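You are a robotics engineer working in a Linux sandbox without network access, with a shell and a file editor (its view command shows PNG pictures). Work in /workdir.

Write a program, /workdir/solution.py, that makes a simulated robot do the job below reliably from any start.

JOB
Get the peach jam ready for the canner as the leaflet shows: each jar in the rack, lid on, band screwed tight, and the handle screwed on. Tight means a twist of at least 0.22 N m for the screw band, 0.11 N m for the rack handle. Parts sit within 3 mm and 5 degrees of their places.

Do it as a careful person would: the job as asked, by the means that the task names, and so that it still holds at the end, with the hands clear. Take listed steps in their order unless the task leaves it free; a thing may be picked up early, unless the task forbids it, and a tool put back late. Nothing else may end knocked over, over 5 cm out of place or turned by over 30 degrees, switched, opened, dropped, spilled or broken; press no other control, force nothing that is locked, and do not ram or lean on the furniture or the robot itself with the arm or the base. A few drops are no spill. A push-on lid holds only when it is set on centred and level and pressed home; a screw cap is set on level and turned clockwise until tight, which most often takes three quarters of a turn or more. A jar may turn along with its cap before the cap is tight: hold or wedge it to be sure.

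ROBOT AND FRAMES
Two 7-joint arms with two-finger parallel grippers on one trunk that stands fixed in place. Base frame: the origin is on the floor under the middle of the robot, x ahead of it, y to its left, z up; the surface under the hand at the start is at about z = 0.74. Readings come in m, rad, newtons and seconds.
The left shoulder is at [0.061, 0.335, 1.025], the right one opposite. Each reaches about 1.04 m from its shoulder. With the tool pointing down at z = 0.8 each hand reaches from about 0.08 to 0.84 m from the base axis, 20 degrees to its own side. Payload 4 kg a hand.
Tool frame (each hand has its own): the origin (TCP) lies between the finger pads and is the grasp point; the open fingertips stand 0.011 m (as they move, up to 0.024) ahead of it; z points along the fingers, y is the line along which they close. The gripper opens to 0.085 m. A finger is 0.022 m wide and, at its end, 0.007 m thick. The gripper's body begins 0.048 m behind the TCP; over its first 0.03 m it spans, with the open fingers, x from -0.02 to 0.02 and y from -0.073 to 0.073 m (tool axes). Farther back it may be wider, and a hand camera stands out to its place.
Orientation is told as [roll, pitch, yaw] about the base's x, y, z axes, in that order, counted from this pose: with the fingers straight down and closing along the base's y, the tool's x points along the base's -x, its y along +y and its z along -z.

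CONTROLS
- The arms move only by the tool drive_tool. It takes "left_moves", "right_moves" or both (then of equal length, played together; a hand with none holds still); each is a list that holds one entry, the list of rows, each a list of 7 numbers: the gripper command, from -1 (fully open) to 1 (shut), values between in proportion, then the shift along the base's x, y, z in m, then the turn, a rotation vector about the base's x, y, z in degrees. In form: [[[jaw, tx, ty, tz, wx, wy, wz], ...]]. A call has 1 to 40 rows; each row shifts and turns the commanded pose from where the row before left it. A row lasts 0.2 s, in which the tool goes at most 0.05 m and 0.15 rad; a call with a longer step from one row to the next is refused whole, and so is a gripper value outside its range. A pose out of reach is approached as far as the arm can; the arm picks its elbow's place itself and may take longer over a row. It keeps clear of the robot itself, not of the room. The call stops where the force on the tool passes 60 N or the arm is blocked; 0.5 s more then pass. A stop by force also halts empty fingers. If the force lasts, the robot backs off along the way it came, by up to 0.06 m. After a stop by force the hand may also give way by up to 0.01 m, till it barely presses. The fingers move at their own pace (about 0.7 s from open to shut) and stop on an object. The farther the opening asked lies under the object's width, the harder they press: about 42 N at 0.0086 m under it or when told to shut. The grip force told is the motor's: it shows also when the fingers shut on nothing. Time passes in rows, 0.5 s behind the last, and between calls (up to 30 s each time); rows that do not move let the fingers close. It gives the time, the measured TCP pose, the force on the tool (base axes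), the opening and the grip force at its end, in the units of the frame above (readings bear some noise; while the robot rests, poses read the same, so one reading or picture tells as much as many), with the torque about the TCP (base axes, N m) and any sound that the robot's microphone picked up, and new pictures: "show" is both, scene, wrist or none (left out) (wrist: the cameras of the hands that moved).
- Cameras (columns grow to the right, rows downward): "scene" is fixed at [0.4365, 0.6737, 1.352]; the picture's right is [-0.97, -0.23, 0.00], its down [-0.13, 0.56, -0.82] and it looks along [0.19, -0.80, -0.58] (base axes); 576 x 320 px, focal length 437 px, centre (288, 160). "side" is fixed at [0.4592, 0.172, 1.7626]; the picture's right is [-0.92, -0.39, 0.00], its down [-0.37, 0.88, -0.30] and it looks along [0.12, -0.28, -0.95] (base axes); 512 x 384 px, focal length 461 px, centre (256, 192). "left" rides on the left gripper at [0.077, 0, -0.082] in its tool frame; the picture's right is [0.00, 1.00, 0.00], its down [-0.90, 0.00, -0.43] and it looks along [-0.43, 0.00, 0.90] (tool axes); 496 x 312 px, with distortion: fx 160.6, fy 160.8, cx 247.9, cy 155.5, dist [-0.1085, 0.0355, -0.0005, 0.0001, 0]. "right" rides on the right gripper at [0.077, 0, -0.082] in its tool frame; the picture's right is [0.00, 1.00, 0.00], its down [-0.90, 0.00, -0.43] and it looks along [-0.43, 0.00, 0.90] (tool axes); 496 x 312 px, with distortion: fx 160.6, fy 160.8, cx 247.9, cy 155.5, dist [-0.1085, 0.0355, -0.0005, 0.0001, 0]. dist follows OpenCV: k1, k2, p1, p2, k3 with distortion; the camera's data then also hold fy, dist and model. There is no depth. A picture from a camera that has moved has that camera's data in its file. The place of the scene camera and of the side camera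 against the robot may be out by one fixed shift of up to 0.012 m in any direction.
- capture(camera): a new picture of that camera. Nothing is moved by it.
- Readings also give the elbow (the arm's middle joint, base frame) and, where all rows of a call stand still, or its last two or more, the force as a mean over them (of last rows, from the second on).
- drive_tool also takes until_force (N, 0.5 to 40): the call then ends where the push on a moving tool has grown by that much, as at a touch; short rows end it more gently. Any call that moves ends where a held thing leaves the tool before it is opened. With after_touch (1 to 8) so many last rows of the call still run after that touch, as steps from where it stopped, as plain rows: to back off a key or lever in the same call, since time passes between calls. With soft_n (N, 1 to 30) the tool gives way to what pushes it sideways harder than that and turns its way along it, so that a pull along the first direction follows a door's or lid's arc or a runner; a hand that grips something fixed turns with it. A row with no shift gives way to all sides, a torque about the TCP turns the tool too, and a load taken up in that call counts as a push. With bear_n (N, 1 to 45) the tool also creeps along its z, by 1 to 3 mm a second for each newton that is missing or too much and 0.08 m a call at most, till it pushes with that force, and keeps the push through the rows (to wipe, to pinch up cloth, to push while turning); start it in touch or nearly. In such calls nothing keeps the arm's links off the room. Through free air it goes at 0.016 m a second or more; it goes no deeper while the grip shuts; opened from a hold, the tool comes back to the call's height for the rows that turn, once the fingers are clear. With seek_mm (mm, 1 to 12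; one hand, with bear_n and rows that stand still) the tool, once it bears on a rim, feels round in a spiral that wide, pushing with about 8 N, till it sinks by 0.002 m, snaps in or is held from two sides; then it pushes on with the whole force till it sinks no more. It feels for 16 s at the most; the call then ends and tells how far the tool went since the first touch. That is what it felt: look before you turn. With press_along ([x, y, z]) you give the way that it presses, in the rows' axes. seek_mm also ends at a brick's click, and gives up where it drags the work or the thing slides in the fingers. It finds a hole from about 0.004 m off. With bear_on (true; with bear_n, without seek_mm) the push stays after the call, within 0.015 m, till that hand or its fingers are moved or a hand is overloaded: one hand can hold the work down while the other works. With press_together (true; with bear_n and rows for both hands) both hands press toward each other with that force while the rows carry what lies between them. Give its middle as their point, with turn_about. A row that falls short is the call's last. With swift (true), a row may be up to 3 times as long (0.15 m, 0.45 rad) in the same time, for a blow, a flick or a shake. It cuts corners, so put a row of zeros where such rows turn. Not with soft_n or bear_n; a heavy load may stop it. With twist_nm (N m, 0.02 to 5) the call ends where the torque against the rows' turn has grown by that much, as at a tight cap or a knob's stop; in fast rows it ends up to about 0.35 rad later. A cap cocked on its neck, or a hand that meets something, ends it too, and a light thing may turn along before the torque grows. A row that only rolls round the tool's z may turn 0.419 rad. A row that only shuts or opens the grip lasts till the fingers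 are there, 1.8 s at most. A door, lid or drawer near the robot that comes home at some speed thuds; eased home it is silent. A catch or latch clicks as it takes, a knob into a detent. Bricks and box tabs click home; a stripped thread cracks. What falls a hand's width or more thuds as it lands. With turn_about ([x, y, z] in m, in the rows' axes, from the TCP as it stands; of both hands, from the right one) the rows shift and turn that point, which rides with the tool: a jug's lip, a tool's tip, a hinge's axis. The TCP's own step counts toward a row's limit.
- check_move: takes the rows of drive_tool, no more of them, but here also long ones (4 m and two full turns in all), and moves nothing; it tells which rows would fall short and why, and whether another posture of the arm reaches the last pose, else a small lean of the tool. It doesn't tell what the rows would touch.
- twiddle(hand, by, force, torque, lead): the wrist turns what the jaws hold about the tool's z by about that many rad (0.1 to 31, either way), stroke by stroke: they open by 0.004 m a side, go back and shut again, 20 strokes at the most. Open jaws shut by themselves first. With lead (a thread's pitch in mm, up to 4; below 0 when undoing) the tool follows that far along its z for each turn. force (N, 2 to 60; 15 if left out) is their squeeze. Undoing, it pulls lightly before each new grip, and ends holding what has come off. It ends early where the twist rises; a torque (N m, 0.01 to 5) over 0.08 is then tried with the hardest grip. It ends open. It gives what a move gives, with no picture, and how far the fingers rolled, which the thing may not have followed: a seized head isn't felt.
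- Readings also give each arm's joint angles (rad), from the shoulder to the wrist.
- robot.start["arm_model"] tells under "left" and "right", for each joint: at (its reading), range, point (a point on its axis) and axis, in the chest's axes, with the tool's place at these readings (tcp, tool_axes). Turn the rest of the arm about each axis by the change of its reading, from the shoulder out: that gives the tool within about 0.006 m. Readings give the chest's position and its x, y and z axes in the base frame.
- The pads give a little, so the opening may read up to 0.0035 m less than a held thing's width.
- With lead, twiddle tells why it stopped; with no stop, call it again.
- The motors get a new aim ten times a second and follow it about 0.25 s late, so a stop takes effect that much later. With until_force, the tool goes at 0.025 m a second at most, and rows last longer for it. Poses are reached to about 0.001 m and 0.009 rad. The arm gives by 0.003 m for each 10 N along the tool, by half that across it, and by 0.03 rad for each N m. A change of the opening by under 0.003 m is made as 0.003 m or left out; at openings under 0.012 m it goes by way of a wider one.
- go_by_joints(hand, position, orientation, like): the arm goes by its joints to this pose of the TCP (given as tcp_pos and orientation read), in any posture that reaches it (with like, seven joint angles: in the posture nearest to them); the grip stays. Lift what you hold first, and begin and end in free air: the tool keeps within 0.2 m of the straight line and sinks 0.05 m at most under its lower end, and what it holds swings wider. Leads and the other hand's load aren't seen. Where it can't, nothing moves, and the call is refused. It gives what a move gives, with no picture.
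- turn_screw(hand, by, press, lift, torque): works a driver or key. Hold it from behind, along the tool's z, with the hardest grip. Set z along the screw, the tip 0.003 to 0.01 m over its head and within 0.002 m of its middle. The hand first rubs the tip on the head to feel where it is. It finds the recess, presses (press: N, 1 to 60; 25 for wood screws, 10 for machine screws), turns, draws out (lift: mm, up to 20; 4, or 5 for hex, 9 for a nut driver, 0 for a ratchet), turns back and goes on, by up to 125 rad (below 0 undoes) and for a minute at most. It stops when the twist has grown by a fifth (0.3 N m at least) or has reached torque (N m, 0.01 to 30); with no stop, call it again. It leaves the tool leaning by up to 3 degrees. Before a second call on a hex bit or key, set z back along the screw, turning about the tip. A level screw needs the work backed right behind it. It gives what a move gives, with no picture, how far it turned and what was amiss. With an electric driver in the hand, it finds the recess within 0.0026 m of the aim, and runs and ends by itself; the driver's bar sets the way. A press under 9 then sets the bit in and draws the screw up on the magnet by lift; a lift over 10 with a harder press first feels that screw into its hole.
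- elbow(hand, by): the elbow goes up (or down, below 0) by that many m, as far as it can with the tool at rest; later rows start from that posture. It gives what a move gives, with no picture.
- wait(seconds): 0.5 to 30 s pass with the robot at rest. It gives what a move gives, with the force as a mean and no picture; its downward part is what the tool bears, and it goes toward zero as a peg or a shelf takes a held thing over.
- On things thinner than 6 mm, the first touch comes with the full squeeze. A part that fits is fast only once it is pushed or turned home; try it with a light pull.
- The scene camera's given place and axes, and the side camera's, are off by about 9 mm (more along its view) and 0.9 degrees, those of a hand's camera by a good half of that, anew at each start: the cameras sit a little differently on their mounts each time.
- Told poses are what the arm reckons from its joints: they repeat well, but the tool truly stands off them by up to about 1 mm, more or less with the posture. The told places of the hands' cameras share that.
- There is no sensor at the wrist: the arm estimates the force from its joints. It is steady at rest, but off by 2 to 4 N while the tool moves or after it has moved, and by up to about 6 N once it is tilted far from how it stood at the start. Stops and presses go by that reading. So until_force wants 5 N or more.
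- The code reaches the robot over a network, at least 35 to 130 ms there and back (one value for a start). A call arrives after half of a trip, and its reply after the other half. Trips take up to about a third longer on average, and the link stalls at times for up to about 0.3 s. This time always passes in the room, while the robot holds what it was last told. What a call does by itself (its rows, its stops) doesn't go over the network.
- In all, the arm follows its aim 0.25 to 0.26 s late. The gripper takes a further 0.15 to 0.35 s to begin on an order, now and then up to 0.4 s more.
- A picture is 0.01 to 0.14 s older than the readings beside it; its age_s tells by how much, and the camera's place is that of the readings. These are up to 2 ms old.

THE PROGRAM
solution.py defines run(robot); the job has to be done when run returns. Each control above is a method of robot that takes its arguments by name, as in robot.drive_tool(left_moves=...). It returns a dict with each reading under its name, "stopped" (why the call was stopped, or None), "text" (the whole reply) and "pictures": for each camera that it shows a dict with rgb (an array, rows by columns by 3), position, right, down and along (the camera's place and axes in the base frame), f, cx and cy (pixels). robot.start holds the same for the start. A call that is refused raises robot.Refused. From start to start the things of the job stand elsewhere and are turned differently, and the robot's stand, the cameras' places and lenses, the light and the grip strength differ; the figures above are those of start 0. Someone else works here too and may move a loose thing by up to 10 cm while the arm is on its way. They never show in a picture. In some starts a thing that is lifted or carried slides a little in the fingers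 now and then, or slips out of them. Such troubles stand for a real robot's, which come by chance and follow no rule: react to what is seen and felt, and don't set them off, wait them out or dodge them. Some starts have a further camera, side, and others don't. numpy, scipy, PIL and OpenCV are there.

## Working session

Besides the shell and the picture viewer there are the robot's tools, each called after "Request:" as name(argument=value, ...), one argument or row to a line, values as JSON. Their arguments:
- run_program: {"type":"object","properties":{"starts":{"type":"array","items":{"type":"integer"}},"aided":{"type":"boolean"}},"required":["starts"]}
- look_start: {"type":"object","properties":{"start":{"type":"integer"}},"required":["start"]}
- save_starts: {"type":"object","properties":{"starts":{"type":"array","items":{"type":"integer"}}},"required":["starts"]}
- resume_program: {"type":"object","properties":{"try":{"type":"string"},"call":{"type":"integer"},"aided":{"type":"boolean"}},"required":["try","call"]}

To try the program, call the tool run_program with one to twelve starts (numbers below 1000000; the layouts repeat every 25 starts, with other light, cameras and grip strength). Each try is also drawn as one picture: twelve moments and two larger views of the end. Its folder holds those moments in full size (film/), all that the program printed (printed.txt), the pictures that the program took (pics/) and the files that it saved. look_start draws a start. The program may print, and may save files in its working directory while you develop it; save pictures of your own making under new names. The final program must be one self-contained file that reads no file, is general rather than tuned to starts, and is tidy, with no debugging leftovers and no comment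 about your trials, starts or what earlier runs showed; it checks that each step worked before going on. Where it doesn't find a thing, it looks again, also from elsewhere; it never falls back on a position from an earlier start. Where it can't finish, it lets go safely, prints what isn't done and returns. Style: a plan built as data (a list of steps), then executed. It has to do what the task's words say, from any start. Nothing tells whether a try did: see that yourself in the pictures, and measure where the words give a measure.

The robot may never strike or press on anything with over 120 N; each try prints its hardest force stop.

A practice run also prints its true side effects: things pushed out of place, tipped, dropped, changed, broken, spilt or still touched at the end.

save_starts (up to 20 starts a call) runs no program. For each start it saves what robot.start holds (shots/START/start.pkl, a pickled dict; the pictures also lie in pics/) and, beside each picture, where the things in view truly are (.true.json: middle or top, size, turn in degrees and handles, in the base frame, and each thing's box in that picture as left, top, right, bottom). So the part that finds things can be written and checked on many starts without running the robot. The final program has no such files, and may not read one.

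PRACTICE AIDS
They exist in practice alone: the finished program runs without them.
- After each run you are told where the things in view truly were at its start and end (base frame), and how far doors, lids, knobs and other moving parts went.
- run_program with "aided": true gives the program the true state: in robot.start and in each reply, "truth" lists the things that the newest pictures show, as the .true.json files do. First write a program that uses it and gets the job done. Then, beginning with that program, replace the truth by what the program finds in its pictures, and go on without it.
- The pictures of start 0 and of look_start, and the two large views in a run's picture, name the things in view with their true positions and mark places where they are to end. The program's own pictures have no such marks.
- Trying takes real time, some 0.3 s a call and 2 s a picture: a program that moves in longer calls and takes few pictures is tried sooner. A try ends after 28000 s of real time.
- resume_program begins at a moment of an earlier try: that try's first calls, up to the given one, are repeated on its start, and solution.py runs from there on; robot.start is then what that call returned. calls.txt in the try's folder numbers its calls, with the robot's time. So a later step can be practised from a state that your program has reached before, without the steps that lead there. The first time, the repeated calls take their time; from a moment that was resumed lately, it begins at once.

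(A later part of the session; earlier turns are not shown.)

```bash
cd /workdir && cat src/32_parts.py; cat dev/devhooks.py; cat dev/resume.py; cat dev/brief.sh; cat build.sh
```

```text
# ---------------------------------------------------------------------------
# Seeing the board and the leaflet
# ---------------------------------------------------------------------------

def square_outline(half, yaw):
    """Points on the sides of a level square round the origin, and the outward normals there."""
    steps = np.linspace(-0.92, 0.92, 40)[:, None] * half
    sides = [yaw + 90.0 * k for k in range(4)]
    return (np.vstack([half * heading(side) + steps * heading(side + 90.0) for side in sides]),
            np.repeat([heading(side) for side in sides], len(steps), axis=0))


def see_board(view):
    """The likeliest place of the board in a picture from above, by its square rim; and how plainly it shows."""
    plan = Plan(view, view.middle(BOARD_RIM), 0.2 + Board.HALF, 0.0025)
    grain = plan.grain(0.003)
    support, centre, yaw = plan.best((yaw, plan.support(grain, *square_outline(Board.HALF, yaw)))
                                     for yaw in np.arange(-45.0, 45.0, 2.5))[0]

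    def outline(x):
        points, normals = square_outline(Board.HALF + x[3], yaw + x[2])
        return centre + [x[0], x[1], 0.0] + points, np.cross(UP, normals)

    x, fit = snap(view, outline, np.array([0.005, 0.005, 2.0, 0.001]), (2.0, 1.5))
    return Board(centre + [x[0], x[1], 0.0], yaw + x[2]), (support + fit) / 2


def find_leaflet(views, rack):
    """The leaflet behind the rack, by its lower edge: a long line with wood before it and paper behind; or None."""
    paper = 0.0
    for view in views:
        plan = Plan(view, at_height(rack.centre + [0.15, 0.0, 0.0], TABLE), 0.15 + LEAFLET_HALF, 0.003)
        white = (warmth(plan.rgb) < 0.28) & (plan.rgb.mean(axis=2) > 0.7 * np.median(view.rgb))
        paper = paper + np.where(white, 1.0, -1.0) * plan.clear
    steps = np.linspace(-LEAFLET_HALF, LEAFLET_HALF, 140)[:, None]
    depths = np.array([-0.012, -0.008, -0.003, 0.003, 0.006, 0.009])

    def score(facing):
        offsets = np.vstack([depth * heading(facing) + steps * heading(facing + 90.0) for depth in depths])
        return correlate(np.sign(paper), plan.stencil(offsets, np.repeat(np.sign(depths), len(steps))))

    support, middle, facing = plan.best((facing, score(facing)) for facing in np.arange(-30.0, 31.0, 1.0))[0]
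    return leaflet_solid(middle, facing) if support > 0.5 else None


# ---------------------------------------------------------------------------
# Seeing round parts that stand upright
# ---------------------------------------------------------------------------

# The circles that show on each kind, as (radius, height over the foot, degrees of arc round the far side).
RIMS = {JAR: ((0.0215, 0.0535, 360.0),),
        LID: ((0.0256, 0.003, 360.0),),
        BAND: ((0.0208, 0.014, 360.0), (0.0275, 0.0135, 220.0)),
        HANDLE: ((0.0155, 0.111, 360.0),)}
JAM_BOTTOM = (-0.0244, 0.005, 140.0)    # a radius below 0 stands for the near side
GOOD_FIT = 0.45
FAINT_FIT = 0.3


def rims_shown(view, part):
    sight = part.foot - view.place
    from_close_by = np.linalg.norm(sight) < 0.18 and np.hypot(*sight[:2]) > 0.04
    return RIMS[part.kind] + ((JAM_BOTTOM,) if part.kind is JAR and from_close_by else ())


def rim_outline(view, part, rims, swell=0.0):
    """Points on these circles of a part, and the tangents there."""
    away = unit(np.cross(part.axis, np.cross(part.foot - view.place, part.axis)))
    points, tangents = [], []
    for radius, height, arc in rims:
        angles = np.radians(np.arange(2.5 - arc / 2, arc / 2, 5.0))[:, None]
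        out = np.cos(angles) * away + np.sin(angles) * np.cross(part.axis, away)
        points.append(part.along(height) + (radius + swell) * out)
        tangents.append(np.cross(part.axis, out))
    return np.vstack(points), np.vstack(tangents)


def rim_peaks(view, kind, foot, reach, least):
    """Upright parts that may stand within reach of a foot and level with it, each with its support."""
    middle = foot + UP * RIMS[kind][0][1]
    pixel = min(np.linalg.norm(middle - view.place) / view.lens[0], 0.0018)
    plan = Plan(view, middle, reach + 0.032, max(0.5 * pixel, reach / 250.0))
    out = spokes(UP, 180)
    score = plan.support(plan.grain(0.8 * pixel), np.vstack([radius * out for radius, _, _ in RIMS[kind]]),
                         np.vstack([out for _ in RIMS[kind]]))
    return [(Part(kind, at_height(place, foot[2])), support)
            for place, support in plan.peaks(score, least, 0.004) if apart(place, foot) < reach]


def fit_upright(view, part):
    """An upright part of known height, fitted to the edges near it; and how well it fits."""
    def moved(x):
        return Part(part.kind, part.foot + [x[0], x[1], 0.0], part.axis)

    rims, leeway = rims_shown(view, part), np.array([0.005, 0.005, 0.0001])
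    x, fit = snap(view, lambda x: rim_outline(view, moved(x), rims, x[2]), leeway, (1.5, 1.2))
    return moved(x), fit


def nudged(part, pivot, shift, turn):
    """The part after a shift, and a turn about the point at this height on its axis."""
    axis = Rotation.from_rotvec(turn, degrees=True).apply(part.axis)
    return Part(part.kind, part.along(pivot) + shift - axis * pivot, axis)


def fit_free(view, part, shifts, turns):
    """A part that may have slid or tipped, fitted to the edges near it; and how well it fits.

    The shifts and turns are the ways in which it may be off, each as long as is to be expected.
    """
    def moved(x):
        return nudged(part, part.kind.height, x[:len(shifts)] @ shifts, x[len(shifts):] @ turns)

    rims, leeway = rims_shown(view, part), np.ones(len(shifts) + len(turns))
    x, fit = snap(view, lambda x: rim_outline(view, moved(x), rims), leeway, (2.0, 1.5, 1.2))
    return moved(x), fit


def looks_like(view, part):
    """Whether the part is in clear view, with the colours of its kind inside, on and round its rim."""
    radius, height, _ = RIMS[part.kind][0]
    tones = []
    for shares, least in (((0.2, 0.45, 0.7), 0.95), ((1.1, 1.2), 0.7), ((1.55, 1.7), 0.4)):
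        colours, clear = view.sample(np.array([part.along(height) + radius * share * spokes(UP, 32) for share in shares]))
        if clear.mean() < least:
            return False
        tones.append((np.median(warmth(colours[clear])), np.median(colours[clear])))
    (inner_warmth, inner_light), (rim_warmth, rim_light), (outer_warmth, outer_light) = tones
    jam = inner_warmth > 0.85 and inner_light > 30.0
    bare = inner_warmth < 0.3 and outer_warmth > inner_warmth + 0.12
    return {JAR: jam,
            LID: bare and inner_light > 0.65 * outer_light,
            HANDLE: bare and inner_light < 0.75 * outer_light,
            BAND: not jam and not bare and (rim_warmth > 0.5 or rim_light > 1.2 * inner_light)}[part.kind]


def see_upright(view, scene, around, reach):
    """The loose parts that stand within reach of a place, each with how plainly it shows."""
    sightings = []
    for kind, level in ((JAR, TRAY_FLOOR), (LID, PEG_TOP - 0.006), (BAND, TRAY_FLOOR), (HANDLE, TRAY_FLOOR)):
        height = RIMS[kind][0][1]
        if view.place[2] < level + height + 0.06:
            continue
        for part, support in rim_peaks(view, kind, at_height(around, level), reach, 0.5)[:16]:
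            rest = scene.rest_for(kind, part.foot)
            part.foot = at_height(view.onto(part.along(height), rest + height), rest)
            if scene.is_open_table(part.foot) and angle_between(view.place - part.top, UP) < 55.0:
                part, fit = fit_upright(view, part)
                if support + fit > 1.15 and looks_like(view, part):
                    sightings.append((part, (support + fit) / 2))
    return sightings


def take_stock(sightings, scene, least):
    """Fill the scene with the most credible of the sightings, as far as parts are missing there."""
    def credit(part, plainness):
        agreeing = sum(other.kind is part.kind and np.linalg.norm(other.top - part.top) < 0.008
                       for other, _ in sightings if other is not part)
        return plainness + 0.1 * min(agreeing, 2) - 0.12 * scene.is_unusual(part)

    scene.strays = []
    scene.loose = [part for part in scene.loose if apart(part.foot, scene.rack.centre) < Rack.RADIUS]
    for part, plainness in sorted(sightings, key=lambda sighting: -credit(*sighting)):
        if credit(part, plainness) > least and scene.missing(part.kind) > 0 and not scene.loose_near(part):
            scene.loose.append(part)


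def warmth_on(view, part, radii, share=50):
    """The warmth that this share (in per cent) of some circles on a part's top stays under."""
    height = RIMS[part.kind][0][1]
    colours, clear = view.sample(np.array([part.along(height) + radius * spokes(UP, 32) for radius in radii]))
    return float(np.percentile(warmth(colours[clear]), share)) if clear.any() else np.nan


def is_there(view, part, fit):
    """Whether a part that fits so well is really there: it needs its jam, its bare face or its golden ring too."""
    face = warmth_on(view, part, (0.004, 0.01, 0.015))
    if part.kind is LID:
        return fit > FAINT_FIT and face < 0.37
    if part.kind is BAND:
        over_jam = face > 0.6 and part.foot[2] > RING_TOP
        return fit > GOOD_FIT and not over_jam and warmth_on(view, part, (0.023, 0.0245), share=80) > 0.42
    return fit > GOOD_FIT and (part.kind is HANDLE or face > 0.6)


def measure(view, part, within=0.004):
    """A part that should be about here, as the picture shows it; or None."""
    guesses = [part] + [guess for guess, _ in rim_peaks(view, part.kind, part.foot, within, 0.3)]
    seen, fit = max((fit_upright(view, guess) for guess in guesses),
                    key=lambda entry: entry[1] - 20.0 * apart(entry[0].foot, part.foot))
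    return seen if is_there(view, seen, fit) and apart(seen.foot, part.foot) < within else None


def measure_freely(view, part, leeway):
    """A part between the fingers that may be higher or lower than thought, or tipped, or aside by about leeway."""
    def merit(seen, fit):
        shift = (seen.top - part.top) / [leeway, leeway, 0.008]
        return fit + 0.06 * (seen is steady) - 0.05 * np.linalg.norm(shift)

    steady, steady_fit = fit_upright(view, part)
    if merit(steady, steady_fit) > 0.85:
        return steady
    hinge, guesses = view.pose.axes[:, 1], [steady]
    for rise in (0.0, -0.004, 0.004, -0.008, 0.008, -0.012):
        guesses += [guess for guess, _ in rim_peaks(view, part.kind, part.foot + UP * rise, 0.015, 0.3)
                    if abs((guess.foot - part.foot) @ hinge) < 0.003][:2]
    shifts = np.array([0.005 * np.cross(hinge, UP), 0.001 * hinge, 0.005 * UP])
    fits = [(steady, steady_fit)] + [fit_free(view, guess, shifts, 4.0 * hinge[None]) for guess in guesses]
    return max((entry for entry in fits if entry[1] > GOOD_FIT), key=lambda entry: merit(*entry), default=[None])[0]


# ---------------------------------------------------------------------------
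# Seeing the handle
# ---------------------------------------------------------------------------

KNOB_MIDDLE = 0.105


def handle_outline(view, handle):
    """Points on the handle's outline and the tangents there: the sides of its pieces, and the rims of both ends."""
    points, tangents = [], []
    for radius, low, high in HANDLE.profile:
        sight = handle.along((low + high) / 2) - view.place
        side = unit(np.cross(handle.axis, sight))
        heights = np.arange(low + 0.003, high - 0.002, 0.002)[:, None]
        for sign in (-1.0, 1.0):
            points.append(handle.along(heights) + sign * radius * side)
            tangents.append(np.tile(handle.axis, (len(heights), 1)))
        if radius > 0.008:
            onward = np.cross(side, handle.axis) * np.sign(-sight @ handle.axis)
            angles = np.radians(np.arange(-80.0, 81.0, 10.0))[:, None]
            for height, sign in ((low, -1.0), (high, 1.0)):
                out = sign * np.cos(angles) * onward + np.sin(angles) * side
                points.append(handle.along(height) + (radius - 0.0005) * out)
                tangents.append(np.cross(handle.axis, out))
    return np.vstack(points), np.vstack(tangents)


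def fit_handle(view, handle, shifts, turns, length=HANDLE.height):
    """As fit_free, for the handle and the edges along so much of its length."""
    def moved(x):
        return nudged(handle, HANDLE.grip_height, x[:len(shifts)] @ shifts, x[len(shifts):] @ turns)

    points = handle_outline(view, handle)[0]
    heights = (points - handle.foot) @ handle.axis
    off_knob = np.linalg.norm(np.cross(unit(points - view.place), handle.along(KNOB_MIDDLE) - view.place), axis=1)
    shown = (heights < length + 0.001) & ((off_knob > 0.018) | (heights > KNOB_MIDDLE - 0.01))
    x, fit = snap(view, lambda x: [table[shown] for table in handle_outline(view, moved(x))],
                  np.ones(len(shifts) + len(turns)), (3.0, 2.0, 1.5))
    return moved(x), fit


def measure_lying_handle(view, handle, scene):
    """The handle that lies about here with each end on what is under it, and how well it fits."""
    for _ in range(2):
        socket, knob = [view.onto(end, scene.floor_at(end) + radius)
                        for end, radius in ((handle.foot, 0.01), (handle.along(KNOB_MIDDLE), 0.016))]
        axis = unit(knob - socket)
        handle, fit = fit_handle(view, Part(HANDLE, knob - axis * KNOB_MIDDLE, axis),
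                                 np.diag([0.005, 0.005, 0.0002]), np.diag([0.2, 0.2, 3.0]))
    return handle, fit


def measure_held_handle(view, handle):
    """The handle in the fingers, by its socket: it may have tipped about their line or slid along its shaft; or None."""
    hinge = view.pose.axes[:, 1]
    shifts = np.array([0.0005 * hinge, 0.0003 * np.cross(hinge, handle.axis), 0.0015 * handle.axis])
    fits = []
    for turn in np.arange(-15.0, 15.1, 2.5):
        guess = nudged(handle, HANDLE.grip_height, 0.0, hinge * turn)
        seen, fit = fit_handle(view, guess, shifts, 5.0 * hinge[None], length=0.025)
        fits.append((fit - 0.01 * angle_between(seen.axis, handle.axis), seen))
    fit, seen = max(fits, key=lambda entry: entry[0])
    return seen if fit > GOOD_FIT else None


def shaft_support(view, handle):
    """The share of the shaft that shows as a strip of bare metal."""
    heights = np.linspace(0.004, 0.088, 22)[:, None]
    side = unit(np.cross(handle.axis, handle.foot - view.place))
    colours, clear = view.sample(np.array([handle.along(heights) + offset * side for offset in (0.0, -0.01, 0.01)]))
    middle, *sides = warmth(colours)
    return float((np.clip((np.minimum(*sides) - middle) / 0.12, 0.0, 1.0) * (middle > -0.2) * clear.all(axis=0)).mean())


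def see_lying_handle(view, scene, around, reach):
    """Where the handle may lie within reach of a place, by its black knob and bare shaft; with how plainly it shows."""
    plan = Plan(view, at_height(around, TABLE + 0.016), reach + 0.03, 0.002)
    grey = plan.rgb.mean(axis=2)
    dark = np.clip(2.0 - 2.0 * grey / (np.median(grey[plan.clear]) + 1.0), 0.0, 1.0)
    black = dark * (np.abs(warmth(plan.rgb) - 0.08) < 0.28) * plan.clear
    axes = [unit(heading(angle) + UP * 0.06) for angle in range(0, 360, 2)]
    sightings = []
    for spot, _ in plan.peaks(plan.blurred(black, 0.006) - plan.blurred(black, 0.02), 0.13, 0.008)[:16]:
        if scene.is_open_table(spot, margin=0.0):
            knob = view.onto(spot, scene.floor_at(spot) + 0.016)
            guess = max((Part(HANDLE, knob - axis * KNOB_MIDDLE, axis) for axis in axes),
                        key=lambda guess: shaft_support(view, guess))
            if shaft_support(view, guess) > 0.4:
                handle, fit = measure_lying_handle(view, guess, scene)
                if fit > GOOD_FIT and shaft_support(view, handle) > 0.65:
                    sightings.append((handle, fit + 0.3 * shaft_support(view, handle)))
    return sightings


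def locate_handle(view, handle, scene):
    """The loose handle that should be about here, as a close picture shows it; or None."""
    if handle.lean < 20.0:
        return measure(view, handle, within=0.012)
    seen, fit = measure_lying_handle(view, handle, scene)
    sightings = see_lying_handle(view, scene, handle.along(KNOB_MIDDLE), 0.05)
    if fit > 0.35 and shaft_support(view, seen) > 0.8:
        sightings.append((seen, fit + 0.3 * shaft_support(view, seen)))
    return max(sightings, key=lambda sighting: sighting[1])[0] if sightings else None


def see_loose(view, scene, around, reach):
    return see_upright(view, scene, around, reach) + see_lying_handle(view, scene, around, reach)


# ---- development hooks ----
STEP = ['']; CALLS = [0]; JOB = [None]; RESUME = None; STOP_AT = None; MAX_TROUBLES = 8; TROUBLES = [0]
def _dev_look(self, arm):
    rep = self.link.call('capture', camera=arm.side)
    pic = rep['pictures'][arm.side]
    view = View(pic, arm.pose, arm.width, arm.mount, arm.cast)
    view.truth = rep.get('truth') or []; view.i = _dev_look.n; _dev_look.n += 1
    f = sys._getframe(1); tags = []
    while f and len(tags) < 4: tags.append(f.f_code.co_name); f = f.f_back
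    with open('views.pkl', 'ab') as out:
        pickle.dump(dict(side=arm.side, tag='<'.join(tags), step=STEP[0], pic={**pic, 'rgb': cv2.imencode('.png', pic['rgb'])[1]}, pose=(view.pose.point, *view.pose.angles.tolist()), width=arm.width,
                         mount=arm.mount, cast=arm.cast, load=pk(arm.load), truth=view.truth, t=self.link.readings['time_s'], call=CALLS[0], state=dump_state(self)), out)
    return view
_dev_look.n = 0
Bench.look = _dev_look
_call = Link.call
def _dev_call(self, control, **a):
    rep = _call(self, control, **a); CALLS[0] += 1
    for l in rep['text'].split('\n'):
        if any(w in l for w in ('sound', 'thud', 'crack', 'click', 'short', 'left the', 'leaves', 'blocked', 'rolled', 'first touch')) or (l.startswith('stopped') and 'changed by as much' not in l): log('   !', CALLS[0], l[:150])
    if control == 'twiddle' and 'fingers rolled' not in rep:
        log('KEYS', list(rep)); rep['fingers rolled'] = 8.0
    return rep
Link.call = _dev_call
def _near(T, name, place):
    T = [t for t in T if NAMES[name] in t['name']]
    return min(T, key=lambda t: np.linalg.norm(np.array(t['centre']) - place)) if T else None
def _err(view, part):
    t = _near(view.truth, part.kind.name, part.along(part.kind.height / 2))
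    return '' if t is None else 'err ' + mm(part.along(part.kind.height / 2) - t['centre']) + ' lean %.0f/%s' % (part.lean, t['tilt'])
def _wrap_measure(name):
    f = globals()[name]
    def g(view, part, *a, **k):
        before = unpk(pk(part)); seen = f(view, part, *a, **k)
        fit = '%.2f' % fit_upright(view, seen or part)[1] if name in ('measure', 'measure_freely') and part.lean < 20 else ''
        log('    ', name, sys._getframe(1).f_code.co_name, '#%d' % view.i, part.kind.name, fit, ('shift ' + mm(seen.foot - before.foot) + ' ' + _err(view, seen)) if seen else 'NONE, prior ' + _err(view, before))
        return seen
    globals()[name] = g
for _n in ('measure', 'measure_freely', 'measure_held_handle', 'locate_handle'): _wrap_measure(_n)
_track = track_rack
def track_rack(view, rack):
    r = _track(view, rack); t = _near(view.truth, 'rack', rack.centre)
    if r is None or apart(r.centre, rack.centre) > 0.0015 or t and apart(r.centre, t['centre']) > 0.0015:
        log('     rack', '#%d' % view.i, 'NONE' if r is None else 'shift ' + mm((r.centre - rack.centre)[:2]) + ' %.1f' % (r.yaw - rack.yaw) + (' err ' + mm((r.centre - t['centre'])[:2]) if t else ''))
    return r
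_feel = Arm.feel
def _dev_feel(self, goal, *a, **k):
    short = _feel(self, goal, *a, **k); who = sys._getframe(1).f_code.co_name
    if who != 'reach_round' or abs(short) > 0.0012: log('     feel', who, 'short', mm(short), self.side, self.pose.angles.round(), 'F', self.read('wrist_force'), 'w', self.width)
    return short
Arm.feel = _dev_feel
def dev_truth(arm, place):
    T = arm.link.call('capture', camera=arm.side).get('truth') or [] if AIDED[0] else []
    b, j, r = _near(T, 'band', place), _near(T, 'jar', place), _near(T, 'rack', place)
    return '' if not (b and j) else 'band %s tilt %s jar %s %s rel %s rack %s' % (b['centre'], b['tilt'], j['centre'], j['yaw'], (b['yaw'] - j['yaw']) % 360, r and r['yaw'])
_twist = Banding.twist
def _dev_twist(self, turner, holder, centre, needed):
    trace = []; d = turner.drive
    def drive(*a, **k):
        r = d(*a, **k); trace.append((holder.twist_about(centre), holder.pose.yaw / ARM_GIVE)); return r
    turner.drive = drive
    try: tight = _twist(self, turner, holder, centre, needed)
    finally: del turner.drive
    T = trace[0] - np.array(trace[1:])
    log('     twist', round(tight, 2), T[:, 0].round(2), T[:, 1].round(2), 'fN', turner.read('finger_force'), dev_truth(turner, centre).split('] ')[-1])
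    return tight
Banding.twist = _dev_twist
_exact = Arm.go_exactly
def _dev_exact(self, goal):
    errs = []; g = self.go
    def go(*a): g(*a); errs.append(mm(self.pose.point - goal.point) + '%.1f' % np.abs(self.pose.angles - goal.angles).max())
    self.go = go
    try: _exact(self, goal)
    finally:
        del self.go
        if len(errs) > 3: log('     exact', sys._getframe(1).f_code.co_name, self.side, *errs, 'j', self.read('joint angles').round(1))
Arm.go_exactly = _dev_exact
def _wrap_method(cls, name, text):
    f = getattr(cls, name)
    def g(self, *a, **k):
        r = f(self, *a, **k); t = text(self, r, *a)
        if t: log('    ', name, t)
        return r
    setattr(cls, name, g)
_wrap_method(Banding, 'plan_tightening', lambda s, r, slot: '%s %s %s' % (r[0].side, r[1].angles, r[2].angles))
_wrap_method(Banding, 'plan_strokes', lambda s, r, slot: '%s %s' % (r[0].side, r[1:]))
_wrap_method(Banding, 'see_band', lambda s, r, arm, band, pose: 'z %.3f' % band.top[2])
_wrap_method(Bench, 'survey', lambda s, r: 'board %s leaflet %s missing %s ' % (s.scene.board and s.scene.board.centre, bool(s.scene.leaflet), [s.scene.missing(k) for k in (JAR, LID, BAND, HANDLE)]) + ' '.join(p.kind.name[0] + mm(p.foot[:2]) for p in s.scene.loose))
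_wrap_method(Bench, 'note_neighbours', lambda s, r, v, p: ' '.join('STRAY ' + p.kind.name + mm(p.foot) for p in s.scene.strays))
_wrap_method(Stacking, 'take', lambda s, r, arm, p, w: '%s %s %s w %s' % (arm.side, mm(p.foot), arm.pose.angles.round(), arm.width))
_wrap_method(Stacking, 'lower', lambda s, r, arm, seat, pose: ('%s off %s F %s' % (r, mm((arm.pose.point - pose.point) @ spin(pose.yaw)), arm.read('wrist_force'))) if arm.load.kind is BAND or not r else '')
_wrap_method(Banding, 'reseat', lambda s, r, slot: dev_truth(s.arms_at_hand()[0], s.scene.stacks[slot][-1].foot))
_wrap_method(Stacking, 'review', lambda s, r, slot: '%s %s' % ([p.kind.name for p in s.scene.stacks[slot]], [p.kind.name + mm(p.foot) for p in s.scene.loose if apart(p.foot, s.scene.rack.centre) < 0.1]))
_wrap_method(Job, 'turn_knob', lambda s, r, arm: '%s %s' % (r, [(t['name'][-6:], t['centre'], t['yaw']) for t in (s.link.call('capture', camera=arm.side).get('truth') or []) if 'rack' in t['name']]))
AIDED = [False]
_make_plan = make_plan
def make_plan(job):
    plan = _make_plan(job); JOB[0] = job; AIDED[0] = bool(job.link.readings.get('truth'))
    for k, step in enumerate(plan): step.number = k
    if RESUME:
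        CALLS[0], number, state = pickle.loads(base64.b64decode(RESUME)); restore_state(job, state); plan = plan[number:]
    def traced(step, action):
        def g(*a):
            try: return action(*a)
            except Trouble as trouble: dev_trouble(job, trouble); raise
        return g
    for step in plan: step.action = traced(step, step.action)
    job.recover = traced(None, job.recover)
    return [s for s in plan if STOP_AT is None or s.number < STOP_AT]
def dev_trouble(job, trouble):
    log('TROUBLE call', CALLS[0], trouble, [(f.name, f.lineno) for f in traceback.extract_tb(trouble.__traceback__) if not f.name.startswith(('g', '_dev'))])
    for arm in (job.left, job.right):
        if apart(arm.pose.point, arm.home.point) > 0.02: show(arm, '    ')
    TROUBLES[0] += 1
    if TROUBLES[0] >= MAX_TROUBLES: raise SystemExit
_carry_out = carry_out
def carry_out(job, step):
    STEP[0] = '%d %s' % (step.number, step.text)
    log('==', STEP[0], 'call', CALLS[0], 't', job.link.readings['time_s'], 'cpu', round(time.process_time()))
    with open('states.pkl', 'ab') as out: pickle.dump((CALLS[0], step.number, dump_state(job)), out)
    return _carry_out(job, step)
_unfold = Bench.unfold
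def _dev_unfold(self, arm):
    j = arm.read('joint angles').round(1); _unfold(self, arm)
    log('     unfold', arm.side, j, '->', arm.read('joint angles').round(1))
Bench.unfold = _dev_unfold
"""resume.py RUN STEP [STOP_AT] : appends the saved state to solution.py and prints the call to resume at"""
import sys, pickle, base64
run, number = sys.argv[1], int(sys.argv[2])
with open(f'/workdir/runs/{run}/states.pkl','rb') as f:
    while True:
        s=pickle.load(f)
        if s[1]==number: break
open('/workdir/solution.py','a').write('\nRESUME = %r\nSTOP_AT = %s\n'%(base64.b64encode(pickle.dumps(s)), sys.argv[3] if len(sys.argv)>3 else None))
print('call',s[0])
#!/bin/bash
# brief.sh RUN FROM_STEP TO_STEP
awk -v a=$2 -v b=$3 '/^== /{n=$2} n>=a && n<=b' /workdir/runs/$1/out.txt | cut -c1-${4:-200}
#!/bin/bash
cd /workdir
case $1 in
 dev) cat src/[1-6]*.py dev/devtools.py dev/devhooks.py > solution.py;;
 final) cat src/[1-6]*.py > solution.py;;
esac
python3 -c "import runpy;runpy.run_path('/workdir/solution.py')"; rm -f out.txt
```

```bash
cd /workdir && ls runs | grep 032; dev/brief.sh 032_start111 28 28 220 | head -70
```

```text
032_start102
032_start103
032_start107
032_start110
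032_start111
032_start113
032_start125
032_start131
032_start145
032_start147
032_start23
032_start24
== 28 screw the handle on call 600 t 983.1 cpu 77
     rack #117 shift [2.5 0.7] 0.1 err [1.2 -0.7]
     locate_handle see_handle #118 handle  shift [0.1 -0.1 0.0] err [1.9 -0.0 0.3] lean 87/87
     take right [695.8 -178.0 758.0] [-181.  -37.    0.] w 0.0068
     measure_held_handle see_held_handle #119 handle  shift [-1.9 -0.3 3.4] err [0.1 -0.9 0.1] lean 90/87
     measure_held_handle see_held_handle #120 handle  shift [-5.6 1.5 3.6] err [-0.4 -0.1 5.1] lean 5/3
     exact mount_handle right [0.5 -0.4 0.7]0.1 [-0.3 0.1 0.6]0.1 [-0.1 0.3 -1.0]0.4 [0.3 -0.5 -0.2]0.4 j [ 1.   1.2 -0.   0.8  1.2  1.2  1.2]
     feel mount_handle short [4.3] right [-20.  58.   0.] F [-0.9 -0.8  3.4] w 0.0068
   ! 622 the right tool went since the first touch: [-0.0069, 0.0016, -0.0086]
   ! 622 stopped in row 6 (right hand): it sank and bears again, or is held from two sides; the commanded pose is now the measured one
     measure_held_handle see_held_handle #121 handle  shift [-3.6 1.4 -0.8] err [-0.5 -0.3 3.3] lean 3/4
     feel mount_handle short [2.8] right [-20.  61.   0.] F [-0.4 -1.   5.3] w 0.0068
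   ! 632 the right tool went since the first touch: [0.0022, -0.0043, -0.0112]
   ! 632 stopped in row 6 (right hand): it sank and bears again, or is held from two sides; the commanded pose is now the measured one
     rack #122 shift [-1.5 -1.6] 0.2 err [-0.4 -2.3]
     measure screw_handle #122 handle 0.32 NONE, prior err [34.6 -6.3 52.0] lean 0/80
TROUBLE call 637 the handle does not stand on the stud [('screw_handle', 2058)]
     left t 1056.8 [0.6321 0.1439 0.9119] [180.2 -25.4   0. ] F [-0.5  3.1 -1.1] T [-0.53 -0.16 -0.4 ] w 0.0853 0.2 j [ 0.4  0.6  0.1  1.6  0.3  0.5 -0.6]
     rack #123 shift [-0.4 0.6] -0.0 err [-0.8 -1.7]
     survey board [ 0.6653 -0.1011  0.753 ] leaflet True missing [0, 0, 0, 1] 
     rack #139 shift [1.0 -0.2] 0.1 err [0.2 -1.9]
TROUBLE call 680 the handle is not to be seen [('screw_handle', 2054), ('mount_handle', 2016), ('ready_handle', 2000), ('see_handle', 1961)]
     left t 1139.2 [0.6304 0.1441 0.9115] [179.7 -25.6  -0.3] F [-0.8  0.9 -0.3] T [-0.29 -0.28 -0.23] w 0.0853 0.0 j [ 0.5  0.6  0.2  1.7  0.2  0.5 -0.5]
     rack #140 shift [-0.9 -0.3] -0.1 err [-0.8 -2.1]
     survey board [ 0.6652 -0.1009  0.753 ] leaflet True missing [0, 0, 0, 1] 
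     rack #156 shift [0.6 0.1] 0.0 err [-0.2 -2.0]
TROUBLE call 723 the handle is not to be seen [('screw_handle', 2054), ('mount_handle', 2016), ('ready_handle', 2000), ('see_handle', 1961)]
     left t 1219.9 [0.6297 0.1427 0.9117] [179.8 -25.3  -0.1] F [-0.6  1.7 -0.6] T [-0.55 -0.1  -0.3 ] w 0.0853 0.1 j [ 0.6  0.6  0.3  1.7  0.   0.5 -0.4]
     rack #157 shift [-0.5 0.4] 0.0 err [-0.7 -1.6]
     survey board [ 0.666  -0.1003  0.753 ] leaflet True missing [0, 0, 0, 1] 
     rack #173 shift [0.9 -0.4] 0.1 err [0.3 -2.0]
TROUBLE call 766 the handle is not to be seen [('screw_handle', 2054), ('mount_handle', 2016), ('ready_handle', 2000), ('see_handle', 1961)]
     left t 1300.5 [0.6304 0.1439 0.912 ] [180.  -25.4  -0.3] F [ 0.8  0.6 -1.5] T [-0.21 -0.09 -0.25] w 0.0853 0.0 j [ 0.6  0.6  0.4  1.7 -0.1  0.5 -0.3]
     rack #174 shift [-1.1 0.5] -0.1 err [-0.8 -1.5]
     survey board [ 0.6651 -0.1015  0.753 ] leaflet True missing [0, 0, 0, 1] 
     rack #190 shift [0.6 -0.1] 0.0 err [-0.2 -1.6]
TROUBLE call 809 the handle is not to be seen [('screw_handle', 2054), ('mount_handle', 2016), ('ready_handle', 2000), ('see_handle', 1961)]
     left t 1381.1 [0.6293 0.1441 0.9118] [179.8 -25.4  -0.2] F [ 0.8  1.6 -1.3] T [-0.39 -0.17 -0.31] w 0.0853 0.0 j [ 0.7  0.6  0.5  1.7 -0.2  0.5 -0.2]
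     survey board [ 0.6662 -0.1006  0.753 ] leaflet True missing [0, 0, 0, 1] 
     rack #207 shift [0.5 -0.9] 0.1 err [-0.1 -1.9]
TROUBLE call 852 the handle is not to be seen [('screw_handle', 2054), ('mount_handle', 2016), ('ready_handle', 2000), ('see_handle', 1961)]
     left t 1464.2 [0.6294 0.1434 0.9126] [179.7 -25.4   0.3] F [1.1 1.2 0.1] T [-0.36  0.15 -0.35] w 0.0853 0.0 j [ 0.7  0.6  0.5  1.7 -0.3  0.5 -0.1]
     rack #208 shift [-0.6 0.5] 0.0 err [-0.8 -1.4]
     survey board [ 0.6658 -0.1012  0.753 ] leaflet True missing [0, 0, 0, 1] 
     rack #224 shift [0.5 -0.5] 0.0 err [-0.3 -1.9]
TROUBLE call 895 the handle is not to be seen [('screw_handle', 2054), ('mount_handle', 2016), ('ready_handle', 2000), ('see_handle', 1961)]
     left t 1543.1 [0.6297 0.143  0.9121] [179.8 -25.8  -0.1] F [ 1.3  2.  -0.8] T [-0.45 -0.04 -0.42] w 0.0853 0.2 j [ 0.8  0.6  0.7  1.7 -0.4  0.5 -0. ]
```

```bash
cd /workdir && dev/brief.sh 032_start23 28 28 220 | head -50; for d in runs/032_* runs/029_*; do echo $d; dev/brief.sh $(basename $d) 28 28 200 | grep -E "first touch|feel mount"; done
```

```text
== 28 screw the handle on call 696 t 1130.0 cpu 106
     rack #144 shift [2.6 0.6] -0.1 err [-0.5 -0.4]
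     locate_handle see_handle #145 handle  shift [-0.1 -0.1 0.1] err [0.3 -0.6 0.2] lean 87/87
     exact reach_round right [0.8 0.1 -0.0]0.3 [-0.9 0.2 0.5]0.4 [1.0 -0.0 -0.5]0.3 [-0.5 -0.3 0.6]0.4 j [ 0.5  0.7  0.4  2.3  0.2 -0.5 -0.4]
     take right [641.2 -279.5 757.9] [-181.  -37.   -0.] w 0.0067
     measure_held_handle see_held_handle #146 handle  shift [-1.2 0.1 3.4] err [-1.2 0.5 -0.0] lean 90/87
     measure_held_handle see_held_handle #147 handle  shift [-2.2 1.3 1.4] err [-1.0 -0.7 4.0] lean 2/3
     feel mount_handle short [3.3] right [-30.  55.   0.] F [-2.  -0.5  2.6] w 0.0067
   ! 719 the right tool went since the first touch: [-0.0047, 0.0009, -0.0078]
   ! 719 stopped in row 6 (right hand): it sank and bears again, or is held from two sides; the commanded pose is now the measured one
     measure_held_handle see_held_handle #148 handle  shift [-1.3 0.8 0.9] err [-0.8 0.3 4.2] lean 1/5
     feel mount_handle short [4.0] right [-30.  56.   0.] F [-1.  -1.3  1.7] w 0.0067
   ! 729 the right tool went since the first touch: [-0.0003, 0.0012, -0.0087]
   ! 729 stopped in row 6 (right hand): it sank and bears again, or is held from two sides; the commanded pose is now the measured one
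     measure_held_handle see_held_handle #149 handle  NONE, prior err [0.1 -0.3 5.6] lean 0/0
     exact mount_handle right [-1.0 -2.3 -8.2]0.5 [1.0 2.4 8.5]0.4 [-0.3 -0.6 1.1]0.3 [0.3 -0.2 -1.7]0.3 [0.2 0.1 0.3]0.1 j [ 0.9  1.1 -0.2  1.1  1.3  1.3  1. ]
     feel mount_handle short [-3.7] right [-30.  56.   0.] F [-1.7 -0.2 -8.7] w 0.0067
   ! 740 the right tool went since the first touch: [-0.0023, 0.0054, 0.0352]
TROUBLE call 741 the handle does not go onto the stud [('screw_handle', 2054), ('mount_handle', 2038)]
     right t 1220.7 [0.6245 0.0745 0.8958] [-29.9  56.5   0.1] F [-1.2 -0.4  0.3] T [-0.38 -0.34  0.39] w 0.0067 29.5 j [ 0.9  1.1 -0.2  1.1  1.2  1.3  1.1]
     feel lay_handle_down short [0.8] right [-180.  -31.   -0.] F [-2.   1.3  1.5] w 0.0067
     rack #150 shift [0.1 -2.7] 0.6 err [-0.4 -0.1]
     survey board [ 0.6138 -0.2003  0.753 ] leaflet True missing [0, 0, 0, 0] h[640.1 -278.5]
     locate_handle see_handle #157 handle  shift [3.3 1.7 -0.0] err [0.5 0.2 0.2] lean 87/87
     take right [643.4 -276.8 757.9] [-180.  -37.   -0.] w 0.0067
     measure_held_handle see_held_handle #158 handle  shift [-2.2 -0.2 5.5] err [-1.9 0.1 0.8] lean 91/87
     measure_held_handle see_held_handle #159 handle  shift [-0.1 -0.2 0.8] err [-0.0 -0.1 4.6] lean 0/4
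     feel mount_handle short [3.3] right [-30.  55.  -0.] F [-0.8 -0.7  1.8] w 0.0067
   ! 784 the right tool went since the first touch: [0.0021, 0.0047, -0.0011]
     measure_held_handle see_held_handle #160 handle  NONE, prior err [-0.1 -0.4 3.6] lean 0/2
     feel mount_handle short [2.2] right [-30.  55.   0.] F [-2.1 -1.8  2.2] w 0.0067
   ! 794 the right tool went since the first touch: [-0.003, 0.0007, -0.0081]
   ! 794 stopped in row 6 (right hand): it sank and bears again, or is held from two sides; the commanded pose is now the measured one
     rack #161 shift [-3.1 1.5] -0.2 err [0.0 -0.1]
     measure screw_handle #161 handle 0.76 shift [-0.0 -0.3 0.0] err [-0.0 -0.3 0.0] lean 0/0
   ! 805 fingers rolled: 7.994
   ! 806 fingers rolled: 7.994
   ! 807 fingers rolled: 2.129
   ! 807 stopped: the twist at the wrist rose to the torque asked for
     turn_knob True [('g rack', [0.636, 0.059, 0.757], -82.0), ('handle', [0.636, 0.059, 0.818], 127.0)]
runs/032_start102
     feel mount_handle short [2.9] right [-30.  60.   0.] F [ 0.6 -0.4  0.8] w 0.0069
   ! 669 the right tool went since the first touch: [-0.0012, 0.0057, -0.0014]
     feel mount_handle short [2.9] right [-30.  62.   0.] F [ 0.3 -0.2  3.1] w 0.0069
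   ! 679 the right tool went since the first touch: [0.0025, -0.0045, -0.0087]
runs/032_start103
     feel mount_handle short [-3.5] right [-30.  50.   0.] F [ 1.3 -1.4 -1.4] w 0.0069
   ! 568 the right tool went since the first touch: [0.0033, 0.005, -0.0002]
runs/032_start107
     feel mount_handle short [-0.8] right [-30.  53.  -0.] F [-0.7  0.1 -1.5] w 0.0068
   ! 617 the right tool went since the first touch: [-0.0031, 0.0022, -0.0085]
runs/032_start110
     feel mount_handle short [2.4] right [-20.  55.   0.] F [-2.2 -4.6  4.8] w 0.0068
   ! 586 the right tool went since the first touch: [-0.0038, 0.0038, -0.0079]
runs/032_start111
     feel mount_handle short [4.3] right [-20.  58.   0.] F [-0.9 -0.8  3.4] w 0.0068
   ! 622 the right tool went since the first touch: [-0.0069, 0.0016, -0.0086]
     feel mount_handle short [2.8] right [-20.  61.   0.] F [-0.4 -1.   5.3] w 0.0068
   ! 632 the right tool went since the first touch: [0.0022, -0.0043, -0.0112]
runs/032_start113
     feel mount_handle short [2.6] right [-30.  55.  -0.] F [-2.3 -0.9  2.1] w 0.0068
   ! 625 the right tool went since the first touch: [-0.005, 0.0028, -0.0078]
runs/032_start125
     feel mount_handle short [-4.0] right [-30.  51.  -0.] F [2.4 1.3 1.1] w 0.0068
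   ! 653 the right tool went since the first touch: [0.0059, -0.0027, -0.0003]
runs/032_start131
     feel mount_handle short [1.7] right [-30.  55.   0.] F [ 0.6 -1.9 -0.7] w 0.0067
   ! 659 the right tool went since the first touch: [-0.0069, 0.0036, -0.0084]
runs/032_start145
     feel mount_handle short [1.4] right [-30.  53.  -0.] F [ 0.6  3.5 -0.9] w 0.0067
   ! 617 the right tool went since the first touch: [-0.0043, 0.0045, -0.0076]
runs/032_start147
     feel mount_handle short [0.6] left [30. 55.  0.] F [ 0.2 -5.8  1.6] w 0.0068
   ! 626 the left tool went since the first touch: [-0.0039, 0.0041, -0.0083]
runs/032_start23
     feel mount_handle short [3.3] right [-30.  55.   0.] F [-2.  -0.5  2.6] w 0.0067
   ! 719 the right tool went since the first touch: [-0.0047, 0.0009, -0.0078]
     feel mount_handle short [4.0] right [-30.  56.   0.] F [-1.  -1.3  1.7] w 0.0067
   ! 729 the right tool went since the first touch: [-0.0003, 0.0012, -0.0087]
     feel mount_handle short [-3.7] right [-30.  56.   0.] F [-1.7 -0.2 -8.7] w 0.0067
   ! 740 the right tool went since the first touch: [-0.0023, 0.0054, 0.0352]
     feel mount_handle short [3.3] right [-30.  55.  -0.] F [-0.8 -0.7  1.8] w 0.0067
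   ! 784 the right tool went since the first touch: [0.0021, 0.0047, -0.0011]
     feel mount_handle short [2.2] right [-30.  55.   0.] F [-2.1 -1.8  2.2] w 0.0067
   ! 794 the right tool went since the first touch: [-0.003, 0.0007, -0.0081]
runs/032_start24
     feel mount_handle short [1.5] right [-30.  54.   0.] F [ 0.2 -0.2 -0.2] w 0.0066
   ! 586 the right tool went since the first touch: [-0.0042, 0.003, -0.0083]
runs/029_start1
     feel mount_handle short [1.4] right [-30.  51.   0.] F [ 0.3  1.1 -0.8] w 0.0068
   ! 703 the right tool went since the first touch: [-0.004, 0.0027, -0.0084]
runs/029_start11
runs/029_start12
     feel mount_handle short [2.6] right [-30.  56.  -0.] F [0.8 1.5 0.4] w 0.0068
   ! 594 the right tool went since the first touch: [-0.0039, 0.0033, -0.0088]
runs/029_start15
     feel mount_handle short [-3.8] right [-30.  50.   0.] F [ 1.1 -1.7 -3.4] w 0.0067
   ! 609 the right tool went since the first touch: [0.0056, -0.002, -0.0002]
runs/029_start16
     feel mount_handle short [1.1] right [-30.  51.   0.] F [-1.3  1.6 -1.5] w 0.0068
   ! 604 the right tool went since the first touch: [-0.0033, 0.0035, -0.0083]
runs/029_start18
     feel mount_handle short [3.0] right [-20.  57.   0.] F [-1.5  0.9  3.6] w 0.0067
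   ! 600 the right tool went since the first touch: [-0.0065, 0.0022, -0.0081]
runs/029_start19
     feel mount_handle short [1.5] right [-30.  49.  -0.] F [ 1.  -1.9 -1.4] w 0.0068
   ! 624 the right tool went since the first touch: [-0.0022, 0.0038, -0.0082]
runs/029_start5
     feel mount_handle short [1.1] right [-30.  52.  -0.] F [0.6 2.6 0. ] w 0.0068
   ! 680 the right tool went since the first touch: [-0.0026, -0.0022, -0.0083]
```

```bash
cd /workdir/dev && cat lib.py data.py sheet.py t30.py | head -150
```

```text
import glob, time
from data import *
for _f in sorted(glob.glob('/workdir/src/[1-3]*.py')): exec(compile(open(_f).read(), _f, 'exec'))
def log(*a): print(*a)
KINDS={k.name:k for k in (JAR,LID,BAND,HANDLE)}
NAMES = {'jar': 'jam jar', 'lid': 'flat canning lid', 'band': 'screw band','handle':'rack handle','rack':'canning rack','board':'board'}
def things(d,n): return [t for t in d['truth'] if NAMES[n] in t['name']]
def tpart(kind,t): return Part(kind, np.array(t['centre'])-UP*kind.height/2)
try: MOUNTS=pickle.load(open('/workdir/dev/mounts.pkl','rb'))
except Exception: MOUNTS={}
def held(d): return d['load'] and Part(KINDS[d['load'][0]],d['load'][1].copy(),d['load'][2].copy())
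def mk(d,mount=None):
    if mount is None: mount=MOUNTS.get((d['run'],d['side']), d['mount'])
    return View(pic(d),Pose(*d['pose']),d['width'],mount,d['cast'] if 'cast' in d else cast_of(d))
def overlay(v,parts,centre=None,half=45,k=4,colors=((0,255,0),(255,0,0),(0,128,255),(255,0,255))):
    c=v.project(parts[0].top if centre is None else centre).round().astype(int)
    im=cv2.warpAffine(v.rgb,np.array([[k,0,-(c[0]-half)*k],[0,k,-(c[1]-half)*k]],float),(2*half*k,)*2,flags=cv2.INTER_CUBIC).clip(0,255).astype(np.uint8)
    for p,col in zip(parts,colors):
        for u in v.project(rim_outline(v,p,rims_shown(v,p))[0] if p.kind in RIMS else p.points()): cv2.circle(im,tuple(((u-c+half)*k).round().astype(int).tolist()),1,col,-1)
    return im

_CAST={}
def cast_of(d):
    k=(d['run'],d['side'])
    if k not in _CAST:
        C=[x for x in load(d['run']) if x['side']==d['side'] and 'calibrate' in x['tag'] and things(x,'rack')][-5:]
        _CAST[k]=colour_cast([mk({**x,'cast':0.0},x['mount']) for x in C],Rack(at_height(np.array(things(C[-1],'rack')[0]['centre']),RACK_FLOOR),0)) if C else 0.0
    return _CAST[k]
import pickle, glob, numpy as np, cv2, os
np.set_printoptions(precision=4, suppress=True, linewidth=200)
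def load(run):
    out=[]
    with open(glob.glob(f'/workdir/runs/{run}*/views.pkl')[0],'rb') as f:
        while True:
            try: d=pickle.load(f)
            except EOFError: break
            d['run']=run; d['i']=len(out); out.append(d)
    return out
def pic(d): return {**d['pic'],'rgb':cv2.imdecode(d['pic']['rgb'],1)}
def save(name,ims,cols=3):
    h=max(i.shape[0] for i in ims);w=max(i.shape[1] for i in ims)
    rows=(len(ims)+cols-1)//cols
    M=np.zeros((rows*h,cols*w,3),np.uint8)
    for k,i in enumerate(ims):
        if i.ndim==2: i=np.dstack([i]*3)
        M[(k//cols)*h:(k//cols)*h+i.shape[0],(k%cols)*w:(k%cols)*w+i.shape[1]]=np.clip(i,0,255)
    cv2.imwrite('/workdir/v/'+name+'.png',M[...,::-1])
RUNS=['022_start10','023_start1/','023_start2/','023_start7','023_start13','023_start20','023_start22']
RUNS=[r.rstrip('/') for r in RUNS]
def load(run):
    out=[]
    with open(f'/workdir/runs/{run}/views.pkl','rb') as f:
        while True:
            try: d=pickle.load(f)
            except EOFError: break
            d['run']=run; d['i']=len(out); out.append(d)
    return out
from data import *
import sys
ims=[]
for spec in sys.argv[1:]:
    r,ids=spec.split(':'); D=load(r)
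    for i in ids.split(','):
        d=D[int(i)]; im=pic(d)['rgb'][40:280,118:378]; im=cv2.resize(im,None,fx=1.5,fy=1.5,interpolation=cv2.INTER_CUBIC)
        cv2.putText(im,f"{r[4:]} #{i} {d['tag'].split('<')[0]}",(4,14),0,0.5,(0,255,0),1); ims.append(im)
save('a',ims,3)
from lib import *
for _f in sorted(glob.glob('/workdir/src/[45]*.py')): exec(compile(open(_f).read(), _f, 'exec'))
src=open('/workdir/dev/devtools.py').read().replace("_out = open('out.txt', 'w')","").replace("def log(","def _log(")
exec(src)
class R: start={}
def job_at(d):
    j=Job(R()); restore_state(j,d['state']); return j
if __name__=='__main__':
  for run in ['029_start5','029_start16','029_start19','029_start15','029_start12','027_start4','027_start20']:
    for d in [d for d in load(run) if d['tag'].startswith('see_held_handle')][::2]:
        j=job_at(d); arm=j.right if d['side']=='right' else j.left; h=held(d)
        out=[]
        for yaw in arm.yaws:
            p=h.upright_at(at_height(j.scene.rack.centre,HANDLE.seat),yaw)
            if arm.overreach(p)==0 and abs(arm.wrist_angle(p))<160: out.append('%d:%.0f/%.0f'%(yaw,1e3*min(clearance(p.raised(u),HANDLE.opening,j.scene.solids(),0.012) for u in (0,.02,.045)),arm.wrist_bend(p)))
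        print(run,d['i'],round(p.tilt),' '.join(out))
  for p,j6 in ((Pose(np.array([0.47,-0.48,0.96]),-170),1.1),(Pose(np.array([0.5907,-0.0069,0.93]),-223.1,52.9),2.04),(Pose(np.array([0.7157,0.1832,0.8884]),-150,-30),0.9),(Pose(np.array([0.5678,-0.1123,0.8321]),-264,44),0.9)):
    print(j.right.wrist_bend(p),np.degrees(j6))
```

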